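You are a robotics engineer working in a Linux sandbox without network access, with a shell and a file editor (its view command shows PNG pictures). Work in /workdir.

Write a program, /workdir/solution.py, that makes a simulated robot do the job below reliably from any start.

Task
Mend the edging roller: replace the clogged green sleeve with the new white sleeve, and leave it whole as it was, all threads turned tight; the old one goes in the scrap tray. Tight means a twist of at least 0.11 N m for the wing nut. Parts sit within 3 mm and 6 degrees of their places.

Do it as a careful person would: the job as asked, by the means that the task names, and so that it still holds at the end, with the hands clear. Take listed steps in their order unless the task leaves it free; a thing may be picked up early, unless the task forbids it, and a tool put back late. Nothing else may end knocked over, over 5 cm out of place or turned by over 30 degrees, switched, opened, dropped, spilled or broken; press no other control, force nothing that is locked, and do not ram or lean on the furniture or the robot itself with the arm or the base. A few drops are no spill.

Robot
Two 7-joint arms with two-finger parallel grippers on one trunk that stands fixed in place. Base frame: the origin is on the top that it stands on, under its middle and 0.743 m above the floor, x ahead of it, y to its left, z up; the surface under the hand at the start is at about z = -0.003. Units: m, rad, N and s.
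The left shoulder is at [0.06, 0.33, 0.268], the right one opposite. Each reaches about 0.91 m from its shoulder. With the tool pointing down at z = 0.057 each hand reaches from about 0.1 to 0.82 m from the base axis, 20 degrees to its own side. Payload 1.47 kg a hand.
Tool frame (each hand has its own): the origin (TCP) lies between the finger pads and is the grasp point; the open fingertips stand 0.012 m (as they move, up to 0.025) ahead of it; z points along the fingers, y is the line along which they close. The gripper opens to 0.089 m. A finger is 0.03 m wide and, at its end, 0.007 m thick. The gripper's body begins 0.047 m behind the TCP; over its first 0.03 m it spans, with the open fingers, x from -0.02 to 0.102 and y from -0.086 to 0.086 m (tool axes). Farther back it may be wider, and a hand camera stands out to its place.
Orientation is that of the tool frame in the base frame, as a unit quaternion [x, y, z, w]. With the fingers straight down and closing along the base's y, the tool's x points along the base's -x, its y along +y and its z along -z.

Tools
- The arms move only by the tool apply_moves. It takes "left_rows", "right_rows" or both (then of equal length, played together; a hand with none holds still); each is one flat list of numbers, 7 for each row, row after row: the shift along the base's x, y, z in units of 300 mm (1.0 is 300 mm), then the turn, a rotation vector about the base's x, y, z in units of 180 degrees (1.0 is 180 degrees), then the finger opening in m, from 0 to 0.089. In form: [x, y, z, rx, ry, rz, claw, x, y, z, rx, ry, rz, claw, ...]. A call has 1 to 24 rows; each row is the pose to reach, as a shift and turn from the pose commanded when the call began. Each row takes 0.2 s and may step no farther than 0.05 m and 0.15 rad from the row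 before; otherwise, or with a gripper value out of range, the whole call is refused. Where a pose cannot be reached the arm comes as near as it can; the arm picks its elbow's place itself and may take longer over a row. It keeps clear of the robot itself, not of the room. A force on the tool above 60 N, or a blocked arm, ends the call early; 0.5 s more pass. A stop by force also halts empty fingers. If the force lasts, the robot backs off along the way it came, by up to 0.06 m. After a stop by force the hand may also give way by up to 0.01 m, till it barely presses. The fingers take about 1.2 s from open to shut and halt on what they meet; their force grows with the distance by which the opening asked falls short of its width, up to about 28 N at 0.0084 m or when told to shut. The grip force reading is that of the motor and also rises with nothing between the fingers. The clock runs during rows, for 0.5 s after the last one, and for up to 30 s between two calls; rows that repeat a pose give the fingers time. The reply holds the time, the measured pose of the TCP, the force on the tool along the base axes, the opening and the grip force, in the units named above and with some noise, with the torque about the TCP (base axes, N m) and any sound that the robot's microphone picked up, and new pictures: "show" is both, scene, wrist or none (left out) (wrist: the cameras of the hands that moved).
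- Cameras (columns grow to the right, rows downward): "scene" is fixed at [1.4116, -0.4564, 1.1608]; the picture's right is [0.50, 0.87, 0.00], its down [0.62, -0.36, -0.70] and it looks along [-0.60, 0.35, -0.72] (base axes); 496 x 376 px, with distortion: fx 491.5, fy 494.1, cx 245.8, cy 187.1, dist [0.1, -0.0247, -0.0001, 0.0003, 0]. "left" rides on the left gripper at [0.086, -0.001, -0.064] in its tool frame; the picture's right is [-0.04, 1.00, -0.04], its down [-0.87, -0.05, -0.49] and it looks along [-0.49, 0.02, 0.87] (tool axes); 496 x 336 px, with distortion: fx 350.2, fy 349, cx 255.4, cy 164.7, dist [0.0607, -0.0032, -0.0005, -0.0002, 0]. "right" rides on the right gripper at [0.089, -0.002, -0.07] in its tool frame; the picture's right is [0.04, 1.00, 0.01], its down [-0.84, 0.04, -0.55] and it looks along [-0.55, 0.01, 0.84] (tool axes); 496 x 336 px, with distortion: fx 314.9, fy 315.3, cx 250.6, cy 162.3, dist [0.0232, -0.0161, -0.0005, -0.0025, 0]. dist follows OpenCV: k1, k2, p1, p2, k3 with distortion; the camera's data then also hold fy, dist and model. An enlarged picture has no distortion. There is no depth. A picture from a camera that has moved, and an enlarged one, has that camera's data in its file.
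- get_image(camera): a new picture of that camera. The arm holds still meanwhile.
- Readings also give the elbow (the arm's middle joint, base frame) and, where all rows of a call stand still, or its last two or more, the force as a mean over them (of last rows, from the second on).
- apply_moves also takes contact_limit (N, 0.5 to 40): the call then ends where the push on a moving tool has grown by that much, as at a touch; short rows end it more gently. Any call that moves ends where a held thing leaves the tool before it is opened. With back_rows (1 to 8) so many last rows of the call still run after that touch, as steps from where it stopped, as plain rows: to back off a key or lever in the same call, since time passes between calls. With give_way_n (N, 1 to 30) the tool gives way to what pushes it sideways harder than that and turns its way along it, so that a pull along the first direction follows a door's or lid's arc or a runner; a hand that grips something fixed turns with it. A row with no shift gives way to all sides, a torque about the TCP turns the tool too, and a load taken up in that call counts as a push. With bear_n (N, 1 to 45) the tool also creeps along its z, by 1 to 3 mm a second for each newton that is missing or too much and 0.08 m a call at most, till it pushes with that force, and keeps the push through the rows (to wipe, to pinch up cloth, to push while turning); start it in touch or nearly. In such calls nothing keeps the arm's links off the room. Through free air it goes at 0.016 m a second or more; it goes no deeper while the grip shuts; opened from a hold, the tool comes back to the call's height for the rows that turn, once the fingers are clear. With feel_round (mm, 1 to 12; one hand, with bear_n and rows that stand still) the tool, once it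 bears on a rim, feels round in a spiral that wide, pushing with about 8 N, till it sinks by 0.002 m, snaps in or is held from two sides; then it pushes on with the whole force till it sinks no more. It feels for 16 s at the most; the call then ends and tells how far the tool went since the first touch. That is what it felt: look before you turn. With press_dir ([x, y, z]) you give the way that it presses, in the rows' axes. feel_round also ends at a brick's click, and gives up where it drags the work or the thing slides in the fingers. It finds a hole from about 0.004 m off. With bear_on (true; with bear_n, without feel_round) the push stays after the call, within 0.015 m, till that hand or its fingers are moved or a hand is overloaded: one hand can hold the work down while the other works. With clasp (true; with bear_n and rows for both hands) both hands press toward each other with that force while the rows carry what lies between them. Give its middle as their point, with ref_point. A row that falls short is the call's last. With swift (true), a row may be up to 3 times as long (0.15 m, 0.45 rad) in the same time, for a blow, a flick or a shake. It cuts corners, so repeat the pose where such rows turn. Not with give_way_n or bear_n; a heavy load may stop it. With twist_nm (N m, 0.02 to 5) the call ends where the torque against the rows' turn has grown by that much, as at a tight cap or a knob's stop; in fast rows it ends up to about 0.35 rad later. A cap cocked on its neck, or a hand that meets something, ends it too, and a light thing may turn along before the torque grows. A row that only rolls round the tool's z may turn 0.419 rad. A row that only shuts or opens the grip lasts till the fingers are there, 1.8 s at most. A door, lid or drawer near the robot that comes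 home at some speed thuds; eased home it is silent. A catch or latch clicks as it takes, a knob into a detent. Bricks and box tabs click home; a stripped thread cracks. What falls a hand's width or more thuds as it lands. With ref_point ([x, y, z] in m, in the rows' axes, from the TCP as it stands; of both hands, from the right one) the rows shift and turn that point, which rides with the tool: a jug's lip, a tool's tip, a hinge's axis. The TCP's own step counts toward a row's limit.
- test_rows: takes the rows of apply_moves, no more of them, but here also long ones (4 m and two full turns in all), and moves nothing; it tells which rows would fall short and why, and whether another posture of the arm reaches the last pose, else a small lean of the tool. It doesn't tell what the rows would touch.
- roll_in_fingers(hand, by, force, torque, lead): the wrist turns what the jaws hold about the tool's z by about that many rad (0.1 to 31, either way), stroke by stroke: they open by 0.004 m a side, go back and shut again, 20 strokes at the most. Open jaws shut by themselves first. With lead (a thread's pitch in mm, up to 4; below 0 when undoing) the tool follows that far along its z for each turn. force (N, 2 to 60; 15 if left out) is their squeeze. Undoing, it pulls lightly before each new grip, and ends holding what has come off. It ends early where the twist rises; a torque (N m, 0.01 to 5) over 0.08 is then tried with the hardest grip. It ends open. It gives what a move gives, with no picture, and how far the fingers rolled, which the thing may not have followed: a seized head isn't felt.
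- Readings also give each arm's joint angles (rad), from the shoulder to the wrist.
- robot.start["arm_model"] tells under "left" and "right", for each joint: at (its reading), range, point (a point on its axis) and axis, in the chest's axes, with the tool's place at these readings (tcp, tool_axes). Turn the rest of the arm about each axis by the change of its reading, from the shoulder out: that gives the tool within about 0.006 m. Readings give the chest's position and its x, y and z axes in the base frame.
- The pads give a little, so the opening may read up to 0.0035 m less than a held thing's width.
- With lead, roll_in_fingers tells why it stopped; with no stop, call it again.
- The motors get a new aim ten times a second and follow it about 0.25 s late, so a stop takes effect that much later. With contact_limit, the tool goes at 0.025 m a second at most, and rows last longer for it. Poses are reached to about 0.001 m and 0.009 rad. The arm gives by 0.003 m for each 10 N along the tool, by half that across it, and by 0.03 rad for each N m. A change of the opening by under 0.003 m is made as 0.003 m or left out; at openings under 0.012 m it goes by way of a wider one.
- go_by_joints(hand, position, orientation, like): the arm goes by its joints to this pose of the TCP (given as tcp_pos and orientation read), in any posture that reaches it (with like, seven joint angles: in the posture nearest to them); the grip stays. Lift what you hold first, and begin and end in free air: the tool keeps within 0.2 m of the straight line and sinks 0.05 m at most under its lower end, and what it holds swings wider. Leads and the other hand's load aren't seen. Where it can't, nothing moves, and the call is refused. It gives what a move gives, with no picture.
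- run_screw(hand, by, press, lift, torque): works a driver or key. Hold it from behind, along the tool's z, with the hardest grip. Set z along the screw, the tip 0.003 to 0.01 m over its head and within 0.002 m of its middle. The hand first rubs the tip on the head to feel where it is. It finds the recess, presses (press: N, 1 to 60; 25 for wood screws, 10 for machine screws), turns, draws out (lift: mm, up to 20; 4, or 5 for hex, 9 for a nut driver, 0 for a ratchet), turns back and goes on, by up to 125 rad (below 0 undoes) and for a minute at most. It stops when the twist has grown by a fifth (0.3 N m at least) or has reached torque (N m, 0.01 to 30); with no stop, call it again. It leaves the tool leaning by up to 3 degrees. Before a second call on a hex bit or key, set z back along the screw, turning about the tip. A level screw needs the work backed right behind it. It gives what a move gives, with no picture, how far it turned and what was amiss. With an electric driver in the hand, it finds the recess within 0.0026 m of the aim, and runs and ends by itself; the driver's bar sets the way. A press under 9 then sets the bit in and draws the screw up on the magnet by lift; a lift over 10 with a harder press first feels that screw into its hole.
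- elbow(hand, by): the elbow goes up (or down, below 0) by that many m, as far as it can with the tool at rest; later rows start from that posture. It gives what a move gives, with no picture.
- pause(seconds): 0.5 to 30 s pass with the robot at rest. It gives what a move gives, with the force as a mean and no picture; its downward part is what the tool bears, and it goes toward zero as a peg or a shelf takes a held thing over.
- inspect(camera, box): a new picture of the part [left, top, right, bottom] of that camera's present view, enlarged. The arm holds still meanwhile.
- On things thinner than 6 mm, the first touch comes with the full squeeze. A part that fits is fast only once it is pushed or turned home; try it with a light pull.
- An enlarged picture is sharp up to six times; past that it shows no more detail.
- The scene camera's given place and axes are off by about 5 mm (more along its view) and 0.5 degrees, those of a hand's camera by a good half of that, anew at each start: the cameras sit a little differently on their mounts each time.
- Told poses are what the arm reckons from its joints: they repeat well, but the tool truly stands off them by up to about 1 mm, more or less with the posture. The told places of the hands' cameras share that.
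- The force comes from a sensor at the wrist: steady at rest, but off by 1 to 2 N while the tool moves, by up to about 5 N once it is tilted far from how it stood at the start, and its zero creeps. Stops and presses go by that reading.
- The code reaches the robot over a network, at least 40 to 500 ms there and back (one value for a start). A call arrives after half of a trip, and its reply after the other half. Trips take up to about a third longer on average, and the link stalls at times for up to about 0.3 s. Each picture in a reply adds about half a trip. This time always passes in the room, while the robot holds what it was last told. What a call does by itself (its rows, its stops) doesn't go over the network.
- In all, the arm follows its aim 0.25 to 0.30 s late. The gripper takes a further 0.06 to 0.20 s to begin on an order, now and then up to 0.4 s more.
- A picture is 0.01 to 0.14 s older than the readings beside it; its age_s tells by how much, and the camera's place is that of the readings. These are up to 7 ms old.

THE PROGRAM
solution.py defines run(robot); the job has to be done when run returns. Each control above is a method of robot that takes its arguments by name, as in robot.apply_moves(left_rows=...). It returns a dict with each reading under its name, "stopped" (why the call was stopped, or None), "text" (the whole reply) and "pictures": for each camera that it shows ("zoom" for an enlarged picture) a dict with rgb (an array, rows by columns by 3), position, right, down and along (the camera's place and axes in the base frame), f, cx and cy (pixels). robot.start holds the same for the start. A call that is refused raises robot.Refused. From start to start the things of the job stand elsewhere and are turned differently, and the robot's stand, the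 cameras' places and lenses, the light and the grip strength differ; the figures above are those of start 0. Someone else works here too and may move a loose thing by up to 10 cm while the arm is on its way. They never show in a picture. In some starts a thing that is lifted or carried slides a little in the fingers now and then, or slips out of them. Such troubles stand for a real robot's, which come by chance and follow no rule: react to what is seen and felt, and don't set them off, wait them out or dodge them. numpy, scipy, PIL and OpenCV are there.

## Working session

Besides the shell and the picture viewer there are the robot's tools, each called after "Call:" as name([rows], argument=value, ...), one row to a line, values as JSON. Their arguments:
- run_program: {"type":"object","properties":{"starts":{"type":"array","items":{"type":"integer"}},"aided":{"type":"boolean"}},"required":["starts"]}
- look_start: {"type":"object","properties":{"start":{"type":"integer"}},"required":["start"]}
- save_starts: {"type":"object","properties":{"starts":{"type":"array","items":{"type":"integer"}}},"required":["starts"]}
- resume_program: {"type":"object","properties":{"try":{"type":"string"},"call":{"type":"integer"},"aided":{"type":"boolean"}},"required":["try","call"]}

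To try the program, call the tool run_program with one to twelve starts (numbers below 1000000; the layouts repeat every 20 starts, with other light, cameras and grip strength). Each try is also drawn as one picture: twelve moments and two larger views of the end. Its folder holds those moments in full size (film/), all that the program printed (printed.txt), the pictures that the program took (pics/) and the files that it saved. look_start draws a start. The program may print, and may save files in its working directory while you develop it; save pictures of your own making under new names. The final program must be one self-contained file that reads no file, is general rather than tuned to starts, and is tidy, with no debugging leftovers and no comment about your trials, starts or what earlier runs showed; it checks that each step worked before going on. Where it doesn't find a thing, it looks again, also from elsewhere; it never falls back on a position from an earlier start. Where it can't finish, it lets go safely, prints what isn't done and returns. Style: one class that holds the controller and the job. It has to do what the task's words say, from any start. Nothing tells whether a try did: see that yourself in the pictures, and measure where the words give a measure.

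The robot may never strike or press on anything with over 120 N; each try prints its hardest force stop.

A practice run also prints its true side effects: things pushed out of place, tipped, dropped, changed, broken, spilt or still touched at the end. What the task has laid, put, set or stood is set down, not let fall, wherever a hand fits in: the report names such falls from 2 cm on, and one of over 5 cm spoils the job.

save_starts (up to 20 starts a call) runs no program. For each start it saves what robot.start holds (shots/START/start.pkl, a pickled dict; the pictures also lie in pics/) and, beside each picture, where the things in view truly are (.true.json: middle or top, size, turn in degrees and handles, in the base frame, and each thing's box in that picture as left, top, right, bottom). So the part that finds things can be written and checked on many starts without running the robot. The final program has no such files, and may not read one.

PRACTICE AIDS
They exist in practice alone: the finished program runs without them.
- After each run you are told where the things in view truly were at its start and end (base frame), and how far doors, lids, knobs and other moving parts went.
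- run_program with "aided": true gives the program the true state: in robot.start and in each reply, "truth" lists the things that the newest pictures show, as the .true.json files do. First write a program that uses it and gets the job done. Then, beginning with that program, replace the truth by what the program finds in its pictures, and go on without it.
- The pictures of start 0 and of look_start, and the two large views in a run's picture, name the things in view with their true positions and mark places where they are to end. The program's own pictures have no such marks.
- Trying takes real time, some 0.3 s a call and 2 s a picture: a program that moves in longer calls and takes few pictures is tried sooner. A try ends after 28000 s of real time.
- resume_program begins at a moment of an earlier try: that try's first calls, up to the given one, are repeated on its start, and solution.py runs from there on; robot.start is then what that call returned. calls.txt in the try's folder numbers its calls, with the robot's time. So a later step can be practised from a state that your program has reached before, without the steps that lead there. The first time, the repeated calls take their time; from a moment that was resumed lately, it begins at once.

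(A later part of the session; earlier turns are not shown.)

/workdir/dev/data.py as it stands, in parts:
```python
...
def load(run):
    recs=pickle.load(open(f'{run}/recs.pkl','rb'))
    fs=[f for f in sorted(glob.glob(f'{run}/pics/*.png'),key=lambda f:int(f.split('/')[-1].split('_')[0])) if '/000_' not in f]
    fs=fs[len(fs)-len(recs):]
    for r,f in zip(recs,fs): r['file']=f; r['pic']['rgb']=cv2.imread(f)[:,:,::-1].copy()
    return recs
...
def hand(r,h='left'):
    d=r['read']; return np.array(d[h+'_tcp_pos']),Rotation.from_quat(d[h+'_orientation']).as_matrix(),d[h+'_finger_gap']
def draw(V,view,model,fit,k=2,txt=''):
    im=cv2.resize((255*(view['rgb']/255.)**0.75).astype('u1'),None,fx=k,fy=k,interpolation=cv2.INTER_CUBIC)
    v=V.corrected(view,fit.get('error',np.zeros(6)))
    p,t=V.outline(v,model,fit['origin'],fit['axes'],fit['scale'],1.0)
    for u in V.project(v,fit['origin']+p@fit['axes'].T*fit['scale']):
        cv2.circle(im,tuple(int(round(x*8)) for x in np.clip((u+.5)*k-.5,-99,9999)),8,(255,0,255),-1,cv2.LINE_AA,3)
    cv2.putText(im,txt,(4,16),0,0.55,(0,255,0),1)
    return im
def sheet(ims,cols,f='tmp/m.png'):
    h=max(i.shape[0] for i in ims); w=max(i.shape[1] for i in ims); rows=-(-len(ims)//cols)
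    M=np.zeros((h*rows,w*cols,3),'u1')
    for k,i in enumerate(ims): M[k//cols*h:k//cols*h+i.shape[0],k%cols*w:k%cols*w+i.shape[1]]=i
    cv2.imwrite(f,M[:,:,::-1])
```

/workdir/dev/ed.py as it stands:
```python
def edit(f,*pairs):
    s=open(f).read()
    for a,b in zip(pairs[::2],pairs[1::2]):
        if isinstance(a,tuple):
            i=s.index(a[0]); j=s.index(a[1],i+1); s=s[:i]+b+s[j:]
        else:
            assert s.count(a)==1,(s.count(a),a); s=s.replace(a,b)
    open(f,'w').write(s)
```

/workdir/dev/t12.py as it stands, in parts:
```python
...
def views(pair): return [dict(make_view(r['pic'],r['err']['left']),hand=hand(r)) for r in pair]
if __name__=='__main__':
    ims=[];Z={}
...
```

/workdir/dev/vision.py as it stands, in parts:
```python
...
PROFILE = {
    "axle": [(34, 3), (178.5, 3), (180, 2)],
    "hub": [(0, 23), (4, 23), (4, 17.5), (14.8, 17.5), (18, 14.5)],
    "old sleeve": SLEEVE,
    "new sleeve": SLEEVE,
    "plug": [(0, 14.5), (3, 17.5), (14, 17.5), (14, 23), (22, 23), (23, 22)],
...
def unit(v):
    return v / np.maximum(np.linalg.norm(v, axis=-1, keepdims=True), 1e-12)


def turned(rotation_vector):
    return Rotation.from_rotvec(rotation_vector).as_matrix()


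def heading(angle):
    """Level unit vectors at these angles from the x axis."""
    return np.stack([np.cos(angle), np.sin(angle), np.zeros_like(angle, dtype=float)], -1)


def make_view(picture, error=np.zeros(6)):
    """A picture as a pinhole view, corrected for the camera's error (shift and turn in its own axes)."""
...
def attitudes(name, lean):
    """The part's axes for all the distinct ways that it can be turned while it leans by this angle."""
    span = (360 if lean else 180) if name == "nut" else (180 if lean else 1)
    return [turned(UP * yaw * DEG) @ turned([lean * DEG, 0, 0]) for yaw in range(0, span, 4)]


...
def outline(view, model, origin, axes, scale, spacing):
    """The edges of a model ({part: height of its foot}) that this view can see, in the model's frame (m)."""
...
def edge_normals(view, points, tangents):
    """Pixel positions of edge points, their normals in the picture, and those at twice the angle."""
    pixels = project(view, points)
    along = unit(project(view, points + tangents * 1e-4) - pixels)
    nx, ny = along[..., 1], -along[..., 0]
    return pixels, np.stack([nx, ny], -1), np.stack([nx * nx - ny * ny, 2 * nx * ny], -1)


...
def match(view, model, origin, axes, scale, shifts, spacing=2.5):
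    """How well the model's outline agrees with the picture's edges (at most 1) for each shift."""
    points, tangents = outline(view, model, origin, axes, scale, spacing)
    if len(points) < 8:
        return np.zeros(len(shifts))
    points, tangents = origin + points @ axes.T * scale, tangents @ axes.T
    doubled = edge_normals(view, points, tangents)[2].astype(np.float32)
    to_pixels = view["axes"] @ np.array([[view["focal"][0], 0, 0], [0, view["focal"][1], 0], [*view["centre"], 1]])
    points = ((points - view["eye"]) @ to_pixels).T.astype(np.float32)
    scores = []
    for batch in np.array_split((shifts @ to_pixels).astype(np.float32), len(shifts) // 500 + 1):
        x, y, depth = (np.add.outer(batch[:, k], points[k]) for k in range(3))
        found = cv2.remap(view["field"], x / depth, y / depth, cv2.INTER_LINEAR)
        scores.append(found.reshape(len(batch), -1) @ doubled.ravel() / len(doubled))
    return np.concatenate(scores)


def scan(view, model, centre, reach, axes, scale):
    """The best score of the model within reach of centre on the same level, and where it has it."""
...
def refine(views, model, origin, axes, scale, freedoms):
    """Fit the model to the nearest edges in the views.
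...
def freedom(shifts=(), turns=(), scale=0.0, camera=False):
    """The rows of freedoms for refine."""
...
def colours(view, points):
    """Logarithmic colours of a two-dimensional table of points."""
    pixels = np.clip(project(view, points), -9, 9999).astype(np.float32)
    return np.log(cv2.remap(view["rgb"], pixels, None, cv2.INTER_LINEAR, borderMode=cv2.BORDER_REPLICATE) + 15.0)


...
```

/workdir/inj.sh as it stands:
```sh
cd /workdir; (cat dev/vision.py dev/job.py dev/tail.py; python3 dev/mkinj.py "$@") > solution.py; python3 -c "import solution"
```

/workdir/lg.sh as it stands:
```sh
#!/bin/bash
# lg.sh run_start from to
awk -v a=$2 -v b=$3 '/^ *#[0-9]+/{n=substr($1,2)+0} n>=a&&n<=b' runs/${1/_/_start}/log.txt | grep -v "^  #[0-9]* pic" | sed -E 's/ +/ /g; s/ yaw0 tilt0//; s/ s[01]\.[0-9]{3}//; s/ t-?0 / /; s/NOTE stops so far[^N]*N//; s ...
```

```bash
cd /workdir && ./lg.sh 020_122 272 500 140 | grep  "= \|FAIL" | awk '{ if ($0 ~ /None/) { if (match($0,/\[ ?[0-9.]+ +-?[0-9.]+/)) { s=substr($0,RSTART+1,RLENGTH-1); split(s,a," "); if ((a[1]-302)^2<2100 && (a[2]-238)^2<2100) print } } else print }' | head -50; cat dev/data.py dev/show.py
```

```text
 = sight (new sleeve [327.7 3.1 55.5] 0.04 0 0.7 left) -> at[350.6 36.4 5.9] yaw-0 tilt0 q0.27 sc0.27 0.26
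 = sight (new sleeve [327.7 3.1 32.7] 0.04 90 0.7 left) -> at[353.4 77.3 32.7] yaw5 tilt90 q0.48 sc0.50 0.43
 = sight (new sleeve [357.8 27.9 32.7]) -> at[353.3 77.7 32.7] yaw5 tilt90 q0.36 sc0.44 0.43
 = sight (new sleeve [407.7 83.1 55.5] 0.04 0 0.7 left) -> at[445.3 50.1 5.9] yaw-3 tilt0 q0.34 sc0.26 0.27
 = sight (new sleeve [407.7 3.1 55.5] 0.04 0 0.7 left) -> at[448.5 20.9 5.9] q0.39 sc0.30 0.29
 = sight (new sleeve [407.7 3.1 32.7] 0.04 90 0.7 left) -> at[418.5 83. 32.7] yaw5 tilt90 q0.49 sc0.42 0.36
 = sight (new sleeve [422.4 33.6 32.7]) -> at[419. 83. 32.7] yaw4 tilt90 q0.34 sc0.38 0.37
 = sight (new sleeve [327.7 163.1 32.7] 0.04 90 0.7 left) -> at[248.7 176.4 32.7] yaw95 tilt90 q0.35 sc0.28 0.25
 = sight (new sleeve [407.7 163.1 32.7] 0.04 90 0.7 left) -> at[351.4 206.9 32.7] yaw84 tilt90 q0.38 sc0.33 0.29
 = sight (new sleeve [400.8 201.7 32.7]) -> at[351.4 208.6 32.7] yaw84 tilt90 q0.47 sc0.36 0.35
 = sight (new sleeve [327.7 3.1 32.7] 0.04 90 0.7 left) -> at[357.2 77.4 32.7] yaw5 tilt90 q0.35 sc0.32 0.25
 = sight (new sleeve [247.7 83.1 55.5] 0.04 0 0.7 left) -> at[221.9 101.6 5.9] yaw-0 tilt0 q0.40 sc0.34 0.32
 = sight (new sleeve [327.7 3.1 32.7] 0.04 90 0.7 left) -> at[310.4 -56. 32.7] yaw112 tilt90 q0.63 sc0.44 0.42
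 = sight (new sleeve [356.3 -37.3 32.7]) -> at[309.5 -53.8 32.7] yaw112 tilt90 q0.63 sc0.49 0.5
 = sight (new sleeve [247.7 83.1 32.7] 0.04 90 0.7 left) -> at[230.8 43.8 32.7] yaw95 tilt90 q0.59 sc0.45 0.36
 = sight (new sleeve [280.2 48.2 32.7]) -> at[227.9 38.9 32.7] yaw95 tilt90 q0.27 sc0.36 0.41
 = sight (new sleeve [407.7 83.1 32.7] 0.04 90 0.7 left) -> at[326.9 53.5 32.7] yaw95 tilt90 q0.55 sc0.41 0.47
 = sight (new sleeve [376.3 57.9 32.7]) -> at[326.9 52.9 32.7] yaw95 tilt90 q0.54 sc0.39 0.39
 = sight (new sleeve [247.7 3.1 32.7] 0.04 90 0.7 left) -> at[230.8 10.6 32.7] yaw95 tilt90 q0.42 sc0.45 0.4
 = sight (new sleeve [280.2 15.1 32.7]) -> at[231. 7.2 32.7] yaw95 tilt90 q0.29 sc0.42 0.45
 = sight (new sleeve [407.7 3.1 55.5] 0.04 0 0.7 left) -> at[417. -2. 5.9] q0.42 sc0.30 0.27
 = sight (new sleeve [407.7 3.1 32.7] 0.04 90 0.7 left) -> at[329.8 22.5 32.7] yaw97 tilt90 q0.45 sc0.34 0.51
 = sight (new sleeve [379.1 28.2 32.7]) -> at[333.6 14. 32.7] yaw95 tilt90 q0.45 sc0.37 0.38
 = sight (new sleeve [327.7 3.1 55.5] 0.04 0 0.7 left) -> at[351.1 36.2 5.9] yaw1 tilt0 q0.23 sc0.25 0.26
 = sight (new sleeve [327.7 3.1 32.7] 0.04 90 0.7 left) -> at[346.2 76.9 32.7] yaw5 tilt90 q0.51 sc0.45 0.44
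 = sight (new sleeve [350.6 27.5 32.7]) -> at[346.1 76.8 32.7] yaw5 tilt90 q0.34 sc0.42 0.43
 = sight (new sleeve [407.7 83.1 55.5] 0.04 0 0.7 left) -> at[446. 49.6 5.9] yaw-3 tilt0 q0.40 sc0.27 0.27
 = sight (new sleeve [407.7 83.1 32.7] 0.04 90 0.7 left) -> at[425.9 1.4 32.7] yaw155 tilt90 q0.67 sc0.52 0.46
 = sight (new sleeve [446.5 46.5 32.7]) -> at[431. 84.4 32.7] yaw5 tilt90 q0.35 sc0.36 0.39
 = sight (new sleeve [453.5 27.4 4.2]) -> at[465.1 77. 4.2] yaw2 tilt90 q0.34 sc0.33 0.29
 = sight (new sleeve [407.7 3.1 55.5] 0.04 0 0.7 left) -> at[448.7 20.8 5.9] yaw-0 tilt0 q0.39 sc0.31 0.29
 = sight (new sleeve [407.7 3.1 32.7] 0.04 90 0.7 left) -> at[418. 83.1 32.7] yaw4 tilt90 q0.48 sc0.40 0.34
 = sight (new sleeve [421.9 33.6 32.7]) -> at[419.2 83. 32.7] yaw4 tilt90 q0.37 sc0.38 0.38
 = sight (new sleeve [487.7 83.1 55.5] 0.04 0 0.7 left) -> at[499.7 66.4 5.9] yaw-1 tilt0 q0.36 sc0.28 0.3
 = sight (new sleeve [407.7 -76.9 32.7] 0.04 90 0.7 left) -> at[388.5 -90.2 32.7] yaw155 tilt90 q0.68 sc0.56 0.46
 = sight (new sleeve [407.7 243.1 32.7] 0.04 90 0.7 left) -> at[385.7 268.8 32.7] yaw9 tilt90 q0.29 sc0.26 0.24
 = sight (new sleeve [487.7 3.1 55.5] 0.04 0 0.7 left) -> at[448.5 20.9 5.9] yaw-0 tilt0 q0.36 sc0.29 0.3
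 = sight (new sleeve [487.7 3.1 32.7] 0.04 90 0.7 left) -> at[482.8 89. 32.7] yaw5 tilt90 q0.46 sc0.44 0.39
 = sight (new sleeve [487.3 39.6 32.7]) -> at[482.6 89.1 32.7] yaw5 tilt90 q0.32 sc0.42 0.4
 = sight (new sleeve [506.5 32.9 8.5]) -> at[513.9 83.2 8.5] yaw5 tilt90 q0.55 sc0.42 0.35
 = sight (new sleeve [487.7 -76.9 32.7] 0.04 90 0.7 left) -> at[429.8 -99.1 32.7] yaw158 tilt90 q0.45 sc0.34 0.27
 = sight (new sleeve [448.2 -53.1 32.7]) -> at[417.7 -94.2 32.7] yaw158 tilt90 q0.55 sc0.45 0.33
 = sight (new sleeve [567.7 83.1 32.7] 0.04 90 0.7 left) -> at[543.5 92.1 32.7] yaw13 tilt90 q0.41 sc0.33 0.34
 = sight (new sleeve [554.8 43.8 32.7]) -> at[541.9 94.3 32.7] yaw5 tilt90 q0.42 sc0.46 0.42
 = sight (new sleeve [570.1 38.7 7.7]) -> at[576. 89.7 7.7] yaw8 tilt90 q0.45 sc0.36 0.35
 = sight (new sleeve [572.1 36.7 31.9]) -> at[531.3 22.4 31.9] yaw95 tilt90 q0.68 sc0.56 0.47
 = examine (new sleeve at[541.9 94.3 32.7] yaw5 tilt90 q0.42 sc0.46) -> at[528. 26.4 39.6] yaw96 tilt90 q0.10 s0.992 sc0.56 
 = sight (new sleeve [528. 26.4 55.5] 0.04 0 0.7 left) -> at[518. 11.5 5.9] yaw-1 tilt0 q0.39 sc0.37 0.37
 = sight (new sleeve [528. 26.4 32.7] 0.04 90 0.7 left) -> at[490.5 84.7 32.7] yaw4 tilt90 q0.36 sc0.33 0.29
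 = sight (new sleeve [518. 11.5 55.5]) -> at[517.8 11.3 5.9] yaw3 tilt0 q0.32 sc0.35 0.36
import pickle,glob,numpy as np,cv2
def load(run):
    recs=pickle.load(open(f'{run}/recs.pkl','rb'))
    fs=[f for f in sorted(glob.glob(f'{run}/pics/*.png'),key=lambda f:int(f.split('/')[-1].split('_')[0])) if '/000_' not in f]
    fs=fs[len(fs)-len(recs):]
    for r,f in zip(recs,fs): r['file']=f; r['pic']['rgb']=cv2.imread(f)[:,:,::-1].copy()
    return recs
from scipy.spatial.transform import Rotation
np.set_printoptions(precision=2,suppress=True,linewidth=200)
def hand(r,h='left'):
    d=r['read']; return np.array(d[h+'_tcp_pos']),Rotation.from_quat(d[h+'_orientation']).as_matrix(),d[h+'_finger_gap']
def draw(V,view,model,fit,k=2,txt=''):
    im=cv2.resize((255*(view['rgb']/255.)**0.75).astype('u1'),None,fx=k,fy=k,interpolation=cv2.INTER_CUBIC)
    v=V.corrected(view,fit.get('error',np.zeros(6)))
    p,t=V.outline(v,model,fit['origin'],fit['axes'],fit['scale'],1.0)
    for u in V.project(v,fit['origin']+p@fit['axes'].T*fit['scale']):
        cv2.circle(im,tuple(int(round(x*8)) for x in np.clip((u+.5)*k-.5,-99,9999)),8,(255,0,255),-1,cv2.LINE_AA,3)
    cv2.putText(im,txt,(4,16),0,0.55,(0,255,0),1)
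    return im
def sheet(ims,cols,f='tmp/m.png'):
    h=max(i.shape[0] for i in ims); w=max(i.shape[1] for i in ims); rows=-(-len(ims)//cols)
    M=np.zeros((h*rows,w*cols,3),'u1')
    for k,i in enumerate(ims): M[k//cols*h:k//cols*h+i.shape[0],k%cols*w:k%cols*w+i.shape[1]]=i
    cv2.imwrite(f,M[:,:,::-1])
import sys; sys.path.insert(0,'dev')
from data import *
# usage: show.py cols run:n,n,n run:n ...
ims=[]
for a in sys.argv[2:]:
    run,ns=a.split(':'); recs={r['n']:r for r in load('runs/'+run.replace('_','_start'))}
    for n in ns.split(','):
        for m in ([k for k in recs if int(n.split('-')[0])<=k<=int(n.split('-')[-1])]):
            im=recs[m]['pic']['rgb']; cv2.putText(im,f'{run} #{m}',(4,14),0,0.5,(0,255,0),1); ims.append(im)
sheet(ims,int(sys.argv[1]))
```

```bash
cd /workdir && cat > dev/t30.py <<'E'
"""features of all accepted sightings (true/false) from logs"""
import sys,re,glob,pickle; sys.path.insert(0,'dev')
from data import *
import vision as V
N={'nut':'wing nut','spacer':'brass spacer','guard':'yellow edge guard','plug':'black end plug','new sleeve':'new white sleeve','old sleeve':'clogged green sleeve'}
out=[]
for run in sorted(sum([glob.glob(f'runs/{p}_start*') for p in sys.argv[1:]],[])):
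    try: recs={r['n']:r for r in load(run)}
    except Exception as e: continue
    n=None
    for l in open(run+'/log.txt'):
        m=re.match(r'\s*#(\d+) pic',l)
        if m: n=int(m[1])
        m=re.match(r' = sight \(([a-z ]+) \[.*-> at\[([^\]]*)\] yaw(\S+) tilt(\S+) q(\S+) s(\S+)(?: sc(\S+))?',l)
        if not m: continue
        r=recs[n]; name=m[1]; o=np.array(m[2].split(),float)/1000; lean=float(m[4])
        ax=V.turned(V.UP*float(m[3])*V.DEG)@V.turned([lean*V.DEG,0,0]); t=r['truth'].get(N[name])
        out.append(dict(run=run,n=n,name=name,origin=o,axes=ax,lean=lean,scale=r['scale'],file=r['file'],pic={k:v for k,v in r['pic'].items() if k!='rgb'},err=r['err'][r['cam']],hand=hand(r,r['cam']),by=r['by'],truth=t,axle=r['axle'],cam=r['cam']))
pickle.dump(out,open('tmp/sightings.pkl','wb')); print(len(out))
E
python3 dev/t30.py 015 016 019 020
cat > dev/t31.py <<'E'
import sys,pickle; sys.path.insert(0,'dev')
from data import *
import vision as V
from multiprocessing import Pool
def feat(s):
    pic=dict(s['pic'],rgb=cv2.imread(s['file'])[:,:,::-1].copy()); v=dict(V.make_view(pic,s['err']),hand=s['hand']); name=s['name']
    fit=V.refine([v],{name:0},s['origin'],s['axes'],s['scale'],V.freedom(V.LEVEL*3*V.MM,[V.UP*0.1],0.002))
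    p,t=V.outline(v,{name:0},fit['origin'],fit['axes'],fit['scale'],0.7)
    px,_,d=V.edge_normals(v,fit['origin']+p@fit['axes'].T*fit['scale'],t@fit['axes'].T)
    a=(cv2.remap(v['field'],px[None].astype('f4'),None,cv2.INTER_LINEAR)[0]*d).sum(1)
    ph=V.heading(np.arange(12)*np.pi/6)[:,:2]; w=np.maximum(d@ph.T,0)
    bal=((a@w)/(w.sum(0)+1e-6)).min()
    prof=np.array(V.PROFILE[name],float); z=np.linspace(0.1,0.9,9)*prof[-1,0]; rr=np.interp(z,*prof.T)*0.9
    P=(V.heading(np.arange(12)*np.pi/6)[:,None]*rr[:,None]+V.UP*z[:,None])*V.MM*s['scale']
    c=V.colours(v,fit['origin']+P@fit['axes'].T).reshape(-1,3)
    mid=fit['origin']+fit['axes'][:,2]*prof[-1,0]/2*V.MM*s['scale']; T=s['truth']
    ok=T is not None and np.linalg.norm(np.cross(V.unit(mid-v['eye']),np.array(T['centre'])-v['eye']))<0.009
    right=ok and abs(min(T['tilt'],180-T['tilt'])-min(s['lean'],180-s['lean']))<10
    return dict(s,score=a.mean(),bal=bal,c=c,ok=ok,right=right,fit=fit,allc=np.median(np.log(v['rgb'].reshape(-1,3)+15.),0))
if __name__=='__main__':
    S=pickle.load(open('tmp/sightings.pkl','rb'))
    with Pool(2) as p: F=p.map(feat,S,20)
    pickle.dump(F,open('tmp/feat.pkl','wb'))
E
time OMP_NUM_THREADS=1 python3 dev/t31.py
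cat > dev/t32.py <<'E'
import pickle,numpy as np
np.set_printoptions(precision=2,suppress=True,linewidth=200)
F=pickle.load(open('tmp/feat.pkl','rb'))
q=lambda x:np.quantile(x,[0,.05,.5,.95,1])
for name in ['new sleeve','old sleeve','spacer','nut','plug','guard']:
  for lean in (0,90,120):
    for lab,sel in (('true',lambda f:f['right']),('false',lambda f:not f['ok'])):
        G=[f for f in F if f['name']==name and f['lean']==lean and sel(f) and 'still_there' not in f['by']]
        if not G: continue
        m=np.array([np.median(np.c_[f['c'][:,0]-f['c'][:,1],f['c'][:,1]-f['c'][:,2],f['c'][:,1]],0) for f in G])
        print(name,lean,lab,len(G),'sc',q([f['score'] for f in G]),'bal',q([f['bal'] for f in G]),'\n      RG',q(m[:,0]),'GB',q(m[:,1]),'G',q(m[:,2]))
E
python3 dev/t32.py
```

```text
1995
new sleeve 0 true 324 sc [0.25 0.6  0.71 0.81 0.85] bal [0.12 0.5  0.65 0.75 0.82] 
      RG [-0.04 -0.02  0.05  0.12  0.16] GB [-0.04  0.    0.08  0.16  0.19] G [4.44 4.59 4.81 5.2  5.44]
new sleeve 0 false 71 sc [0.25 0.26 0.32 0.37 0.69] bal [-0.16 -0.14  0.14  0.25  0.54] 
      RG [-0.27 -0.17  0.15  0.43  0.44] GB [-0.09 -0.08  0.09  0.24  0.27] G [4.21 4.37 4.63 5.18 5.29]
new sleeve 90 true 8 sc [0.33 0.37 0.51 0.63 0.64] bal [0.14 0.21 0.36 0.5  0.54] 
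      RG [0.05 0.05 0.05 0.06 0.06] GB [0.03 0.03 0.04 0.04 0.04] G [5.16 5.16 5.24 5.26 5.27]
new sleeve 90 false 231 sc [0.24 0.27 0.39 0.55 0.72] bal [-0.17 -0.08  0.06  0.3   0.48] 
      RG [-0.15 -0.06  0.16  0.22  0.32] GB [-0.22 -0.13  0.11  0.23  0.35] G [4.03 4.53 4.79 5.21 5.39]
old sleeve 0 true 35 sc [0.47 0.49 0.66 0.74 0.77] bal [0.39 0.42 0.55 0.67 0.71] 
      RG [-0.27 -0.25 -0.15 -0.08 -0.01] GB [-0.05 -0.02  0.08  0.14  0.16] G [4.37 4.44 4.61 4.84 4.91]
old sleeve 90 false 11 sc [0.38 0.43 0.54 0.6  0.61] bal [0.2  0.23 0.31 0.39 0.41] 
      RG [-0.1  -0.1  -0.02  0.15  0.22] GB [-0.09 -0.09 -0.04  0.07  0.12] G [4.33 4.35 4.61 4.83 4.84]
spacer 0 true 108 sc [0.41 0.6  0.64 0.68 0.75] bal [0.3  0.51 0.56 0.64 0.71] 
      RG [-0.06 -0.04  0.    0.09  0.33] GB [-0.04 -0.02  0.01  0.46  1.17] G [4.62 5.09 5.55 5.6  5.6 ]
spacer 90 true 5 sc [0.41 0.41 0.43 0.58 0.6 ] bal [0.32 0.32 0.35 0.5  0.52] 
      RG [0.39 0.4  0.42 0.44 0.44] GB [1.13 1.13 1.14 1.16 1.17] G [4.41 4.42 4.49 4.52 4.52]
spacer 90 false 10 sc [0.34 0.35 0.54 0.62 0.62] bal [-0.26 -0.24 -0.2  -0.11 -0.09] 
      RG [0.15 0.15 0.2  0.22 0.22] GB [0.01 0.01 0.02 0.3  0.31] G [4.49 4.52 4.62 5.18 5.19]
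nut 0 true 153 sc [0.39 0.4  0.51 0.57 0.63] bal [0.13 0.33 0.45 0.53 0.59] 
      RG [-0.07 -0.06  0.    0.07  0.12] GB [-0.06 -0.04  0.01  0.07  0.15] G [4.62 4.85 5.53 5.59 5.59]
nut 0 false 455 sc [0.16 0.18 0.21 0.35 0.38] bal [-0.44 -0.39 -0.07  0.13  0.18] 
      RG [-0.26 -0.23  0.17  0.34  0.56] GB [-0.22 -0.2   0.15  1.3   1.73] G [4.26 4.58 4.89 5.32 5.54]
nut 120 true 13 sc [0.31 0.34 0.4  0.48 0.49] bal [0.26 0.27 0.33 0.43 0.44] 
      RG [0.09 0.1  0.17 0.26 0.26] GB [0.04 0.04 0.08 0.2  0.23] G [4.32 4.35 4.48 4.72 4.75]
nut 120 false 4 sc [0.18 0.18 0.19 0.22 0.23] bal [-0.19 -0.17 -0.05  0.05  0.07] 
      RG [0.19 0.19 0.19 0.31 0.33] GB [0.16 0.17 0.21 1.62 1.87] G [4.61 4.62 4.85 5.13 5.15]
plug 0 true 104 sc [0.32 0.59 0.74 0.8  0.83] bal [0.24 0.53 0.71 0.78 0.82] 
      RG [-0.11 -0.07  0.01  0.08  0.08] GB [-0.15 -0.1  -0.01  0.04  0.05] G [4.04 4.1  4.93 5.14 5.2 ]
plug 0 false 26 sc [0.31 0.31 0.33 0.41 0.43] bal [0.19 0.21 0.27 0.31 0.31] 
      RG [-0.22 -0.21  0.05  0.13  0.17] GB [0.   0.   0.09 0.16 0.16] G [4.22 4.24 4.56 5.35 5.44]
guard 0 true 77 sc [0.46 0.62 0.67 0.74 0.81] bal [0.37 0.59 0.65 0.71 0.8 ] 
      RG [-0.02 -0.    0.06  0.16  0.26] GB [0.08 0.1  0.22 0.7  2.27] G [4.96 5.22 5.45 5.6  5.6 ]
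real	1m9.205s
user	2m13.420s
sys	0m1.645s
```

```bash
cd /workdir && cp dev/vision.py tmp/vision_020.py && cp dev/job.py tmp/job_020.py && python3 - <<'E'
import sys; sys.path.insert(0,'dev')
from ed import edit
edit('dev/vision.py',
'''    """How well the model's outline agrees with the picture's edges (at most 1) for each shift."""
''','''    """How well the model's outline agrees with the picture's edges (at most 1) for each shift.

    The direction of edge that agrees least counts, so that a few straight lines do not pass for a part.
    """
''',
'''    doubled = edge_normals(view, points, tangents)[2].astype(np.float32)
''','''    doubled = edge_normals(view, points, tangents)[2]
    shares = np.maximum(doubled @ heading(np.arange(8) * np.pi / 4)[:, :2].T, 0.05)
    weights = (doubled[..., None] * (shares / shares.sum(0))[:, None]).reshape(-1, 8).astype(np.float32)
''',
'''        scores.append(found.reshape(len(batch), -1) @ doubled.ravel() / len(doubled))
''','''        scores.append((found.reshape(len(batch), -1) @ weights).min(1))
''')
E
cat > dev/t33.py <<'E'
"""re-run every logged sight with the present vision.py"""
import sys,re,glob,pickle; sys.path.insert(0,'dev')
from data import *
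import vision as V
from multiprocessing import Pool
N={'nut':'wing nut','spacer':'brass spacer','guard':'yellow edge guard','plug':'black end plug','new sleeve':'new white sleeve','old sleeve':'clogged green sleeve'}
def one(run):
    out=[]
    try: recs={r['n']:r for r in load(run)}
    except Exception as e: return out
    lean=0
    for l in open(run+'/log.txt'):
        m=re.match(r'\s*#(\d+) pic',l)
        if m: n=int(m[1])
        m=re.match(r' = sight \(([a-z ]+) \[([^\]]*)\]( \S+ \S+)?.*?\) -> (None|.*tilt(\d+))',l)
        if not m: continue
        r=recs[n]; name=m[1]; mid=np.array(m[2].split(),float)/1000; s=r['scale']
        if m[3]: reach,ln=map(float,m[3].split())
        else: reach,ln=0.012,(float(m[5]) if m[5] else (lean if r['by'][-3] in('search','examine') else 0))
        if m[5]: lean=float(m[5])
        v=dict(V.make_view(r['pic'],r['err'][r['cam']]),hand=hand(r,r['cam'])); model={name:0}; half=V.PROFILE[name][-1][0]*s*V.MM/2
        sc,o,ax=max(((*V.scan(v,model,mid-ax[:,2]*half,reach,ax,s),ax) for ax in V.attitudes(name,ln)),key=lambda f:f[0])
        fit=V.refine([v],model,o,ax,s,V.freedom(V.LEVEL*3*V.MM,[V.UP*0.1],0.002))
        score=V.match(v,model,fit['origin'],fit['axes'],fit['scale'],np.zeros((1,3)),0.7)[0]
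        T=r['truth'].get(N[name]); m2=fit['origin']+fit['axes'][:,2]*half
        off=lambda p:np.linalg.norm(np.cross(V.unit(p-v['eye']),np.array(T['centre'])-v['eye']))
        same=abs(min(T['tilt'],180-T['tilt'])-min(ln,180-ln))<10
        out.append(dict(run=run[5:].replace('start',''),n=n,name=name,lean=ln,by=r['by'],score=score,ok=off(m2)<0.009,same=same,there=off(mid)<reach and same,fit=fit,reach=reach,dz=m2[2]-T['centre'][2],dist=np.linalg.norm(mid-v['eye'])))
    return out
if __name__=='__main__':
    with Pool(2) as p: F=sum(p.map(one,sorted(sum([glob.glob(f'runs/{p}_start*') for p in sys.argv[1:]],[])),1),[])
    pickle.dump(F,open('tmp/feat.pkl','wb')); print(len(F))
E
cat > dev/t34.py <<'E'
import pickle,numpy as np
np.set_printoptions(precision=2,suppress=True,linewidth=200)
F=pickle.load(open('tmp/feat.pkl','rb'))
q=lambda x:np.quantile(x,[0,.05,.5,.95,1])
for name in ['new sleeve','old sleeve','spacer','nut','plug','guard']:
  for lean in (0,90,120):
    for lab,sel in (('true',lambda f:f['ok'] and f['same'] and 'still_there' not in f['by']),('close',lambda f:f['there'] and 'still_there' in f['by']),('missed',lambda f:f['there'] and not f['ok']),('false',lambda f:not f['ok'])):
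        G=[f for f in F if f['name']==name and f['lean']==lean and sel(f)]
        if not G: continue
        G.sort(key=lambda f:f['score'],reverse=lab=='false')
        print(name,lean,lab,len(G),q([f['score'] for f in G]),[f"{f['run']}:{f['n']} {f['score']:.2f}" for f in G[:4]])
E
time OMP_NUM_THREADS=1 timeout 560 python3 dev/t33.py 015 016 019 020; python3 dev/t34.py
```

```text
real	9m20.017s
user	0m0.354s
sys	0m0.049s
Traceback (most recent call last):
  File "/workdir/dev/t34.py", line 8, in <module>
    G=[f for f in F if f['name']==name and f['lean']==lean and sel(f)]
                                                               ~~~^^^
  File "/workdir/dev/t34.py", line 7, in <lambda>
    for lab,sel in (('true',lambda f:f['ok'] and f['same'] and 'still_there' not in f['by']),('close',lambda f:f['there'] and 'still_there' in f['by']),('missed',lambda f:f['there'] and not f['ok']),('false',lambda f:not f['ok'])):
                                                 ~^^^^^^^^
KeyError: 'same'
```

```bash
cd /workdir && (time OMP_NUM_THREADS=1 OPENBLAS_NUM_THREADS=1 python3 dev/t33.py 016 019 020; python3 dev/t34.py) > tmp/t33.out 2>&1; cat tmp/t33.out
```

```text
Still running in the background as job /tmp/bash_jobs.1000/f5d481ebf253 (pid 6976).
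```

```bash
cd /workdir && python3 dev/show.py 3 020_131:500,503 020_130:225,229,232 020_121:190
```

```text
(no output)
```

View /workdir/tmp/m.png

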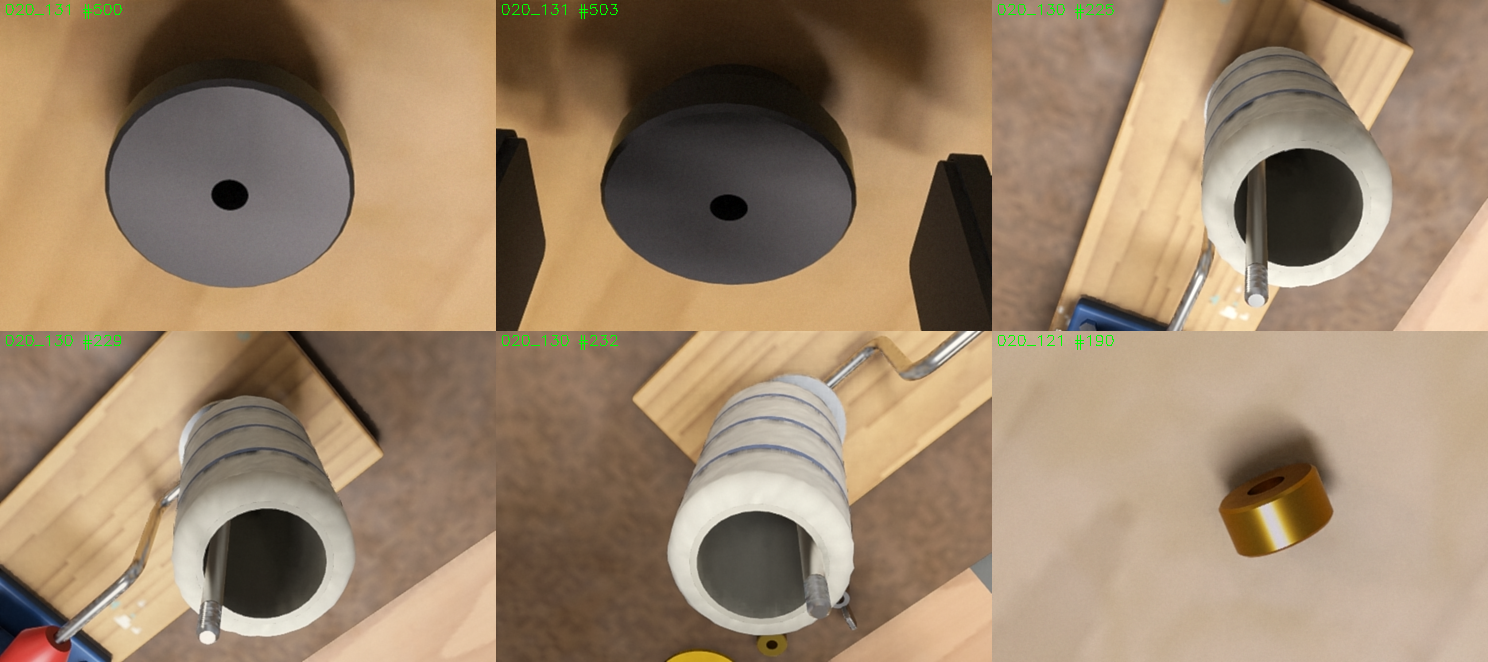

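```bash
cd /workdir && cat tmp/t33.out; ps aux | grep t33 | head -5; grep -c "= sight" runs/020_*/log.txt | cut -d: -f2 | paste -sd' '
```

```text
3725

real	19m57.690s
user	27m58.894s
sys	0m1.656s
new sleeve 0 true 218 [0.08 0.23 0.63 0.77 0.83] ['020_130:226 0.08', '020_130:259 0.12', '020_121:29 0.15', '020_130:232 0.16']
new sleeve 0 close 44 [0.4  0.42 0.56 0.77 0.8 ] ['016_105:190 0.40', '020_128:208 0.41', '016_102:217 0.42', '016_106:203 0.43']
new sleeve 0 missed 4 [0.09 0.09 0.12 0.14 0.14] ['020_130:307 0.09', '020_130:290 0.10', '020_130:234 0.14', '020_130:323 0.14']
new sleeve 0 false 283 [-0.23 -0.03  0.08  0.25  0.55] ['020_122:916 0.55', '020_122:918 0.53', '020_123:376 0.28', '020_122:868 0.28']
new sleeve 90 true 9 [0.18 0.23 0.43 0.65 0.7 ] ['020_123:383 0.18', '020_123:386 0.31', '020_123:302 0.35', '020_123:299 0.38']
new sleeve 90 missed 1 [0.24 0.24 0.24 0.24 0.24] ['020_123:325 0.24']
new sleeve 90 false 454 [-0.08  0.03  0.11  0.31  0.45] ['020_123:356 0.45', '020_122:817 0.45', '020_123:315 0.45', '020_125:27 0.39']
old sleeve 0 true 23 [0.43 0.44 0.55 0.7  0.72] ['020_125:218 0.43', '020_120:237 0.43', '020_127:216 0.48', '016_101:200 0.48']
old sleeve 0 false 4 [0.01 0.01 0.03 0.06 0.07] ['020_124:200 0.07', '020_124:202 0.04', '020_124:201 0.02', '020_124:203 0.01']
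old sleeve 90 false 11 [0.19 0.23 0.33 0.47 0.48] ['020_128:193 0.48', '020_120:238 0.46', '020_122:252 0.40', '020_131:442 0.36']
spacer 0 true 78 [0.12 0.31 0.57 0.65 0.72] ['020_129:314 0.12', '020_129:313 0.15', '020_129:312 0.21', '020_129:311 0.24']
spacer 0 close 37 [0.55 0.56 0.62 0.7  0.7 ] ['020_127:313 0.55', '016_101:299 0.56', '020_127:316 0.56', '016_115:266 0.56']
spacer 0 false 56 [-0.02  0.01  0.06  0.13  0.14] ['020_121:161 0.14', '020_121:140 0.14', '020_121:130 0.13', '020_120:122 0.13']
spacer 90 true 7 [0.34 0.34 0.36 0.51 0.54] ['020_121:173 0.34', '020_121:191 0.34', '020_121:209 0.34', '020_121:172 0.36']
spacer 90 false 52 [-0.16 -0.03  0.06  0.2   0.25] ['020_121:242 0.25', '020_121:151 0.20', '020_121:141 0.20', '020_121:150 0.20']
nut 0 true 105 [0.26 0.34 0.45 0.54 0.59] ['020_126:320 0.26', '020_128:345 0.31', '020_125:144 0.33', '016_102:107 0.33']
nut 0 close 36 [0.31 0.34 0.53 0.58 0.6 ] ['020_128:329 0.31', '016_112:330 0.33', '020_125:328 0.34', '016_119:308 0.35']
nut 0 false 1674 [-0.07  0.    0.06  0.14  0.57] ['016_112:293 0.57', '016_117:1523 0.18', '016_117:1731 0.18', '016_117:514 0.18']
nut 120 true 13 [0.27 0.29 0.34 0.44 0.44] ['020_131:176 0.27', '020_131:160 0.30', '019_117:16 0.30', '020_131:166 0.31']
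nut 120 false 15 [-0.01  0.02  0.08  0.16  0.18] ['020_125:106 0.18', '020_131:113 0.15', '020_131:145 0.13', '020_131:138 0.11']
plug 0 true 74 [0.07 0.13 0.74 0.79 0.8 ] ['020_128:248 0.07', '020_128:247 0.09', '016_102:271 0.12', '020_128:246 0.13']
plug 0 close 76 [0.01 0.2  0.47 0.7  0.75] ['016_102:238 0.01', '020_131:703 0.18', '020_131:643 0.19', '020_131:683 0.20']
plug 0 missed 1 [0. 0. 0. 0. 0.] ['016_102:249 0.00']
plug 0 false 210 [-0.05  0.    0.04  0.24  0.31] ['016_114:210 0.31', '016_114:211 0.29', '020_123:193 0.28', '016_114:183 0.28']
guard 0 true 56 [0.07 0.12 0.65 0.72 0.8 ] ['020_127:294 0.07', '020_127:293 0.09', '020_127:291 0.12', '020_127:292 0.12']
guard 0 close 36 [0.6  0.62 0.67 0.7  0.71] ['016_116:257 0.60', '016_116:254 0.61', '016_112:251 0.62', '016_113:402 0.62']
guard 0 false 21 [0.01 0.01 0.04 0.07 0.1 ] ['020_123:136 0.10', '020_127:296 0.07', '020_127:295 0.06', '020_120:164 0.06']
agent     7329  0.0  0.0   4320  2692 ?        S    23:36   0:00 grep t33
96 132 431 168 38 72 49 81 70 54 156 224
```

```bash
cd /workdir && cat > tmp/a.py <<'E'
import pickle,sys; sys.path.insert(0,'dev')
from data import *
import vision as V
F=pickle.load(open('tmp/feat.pkl','rb'))
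for name in ('plug','nut'):
  G=sorted([f for f in F if f['name']==name and 'still_there' in f['by'] and f['there'] and not(f['run']=='020_131' and f['n']>503)],key=lambda f:f['score'])
  print([f"{f['run']}:{f['n']} {f['score']:.2f} dz{f['dz']*1000:.1f}" for f in G[:12]])
ims=[]
for run,n in (('020_131',503),('020_121',191),('020_121',29),('020_128',329)):
    f=[f for f in F if f['run']==run and f['n']==n][0]; r=[r for r in load('runs/'+run.replace('_','_start')) if r['n']==n][0]
    v=dict(V.make_view(r['pic'],r['err']['left']),hand=hand(r)); ims.append(draw(V,v,{f['name']:0},f['fit'],1.5,f"{f['score']:.2f}"))
    print(f['dz'],f['fit']['scale'],r['scale'])
sheet(ims,2)
E
python3 tmp/a.py
```

```text
['016_102:238 0.01 dz0.0', '020_131:503 0.21 dz1.3', '016_113:358 0.22 dz1.3', '020_131:483 0.22 dz1.3', '016_113:290 0.23 dz1.3', '016_113:341 0.24 dz1.3', '016_113:273 0.24 dz1.3', '016_113:324 0.25 dz1.3', '016_113:256 0.26 dz1.3', '016_113:307 0.28 dz1.3', '016_113:375 0.31 dz1.3', '020_131:480 0.36 dz1.3']
['020_128:329 0.31 dz-4.6', '016_112:330 0.33 dz-5.0', '020_125:328 0.34 dz-4.4', '016_119:308 0.35 dz-4.5', '020_127:341 0.37 dz-4.1', '016_114:395 0.42 dz-4.9', '020_126:312 0.42 dz-3.2', '016_115:296 0.43 dz-3.7', '016_106:301 0.45 dz-3.5', '016_101:328 0.45 dz-4.9', '016_102:363 0.49 dz-4.7', '016_116:308 0.49 dz-4.1']
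0.0013 1.0179348328480895 1.0187782057869343
0.009800000000000001 0.9834702544597846 0.9855042409367742
-0.00010000000000000286 0.9975476130627192 0.9979918348965205
-0.004599999999999998 1.0496437181050207 1.0501115391202676
```

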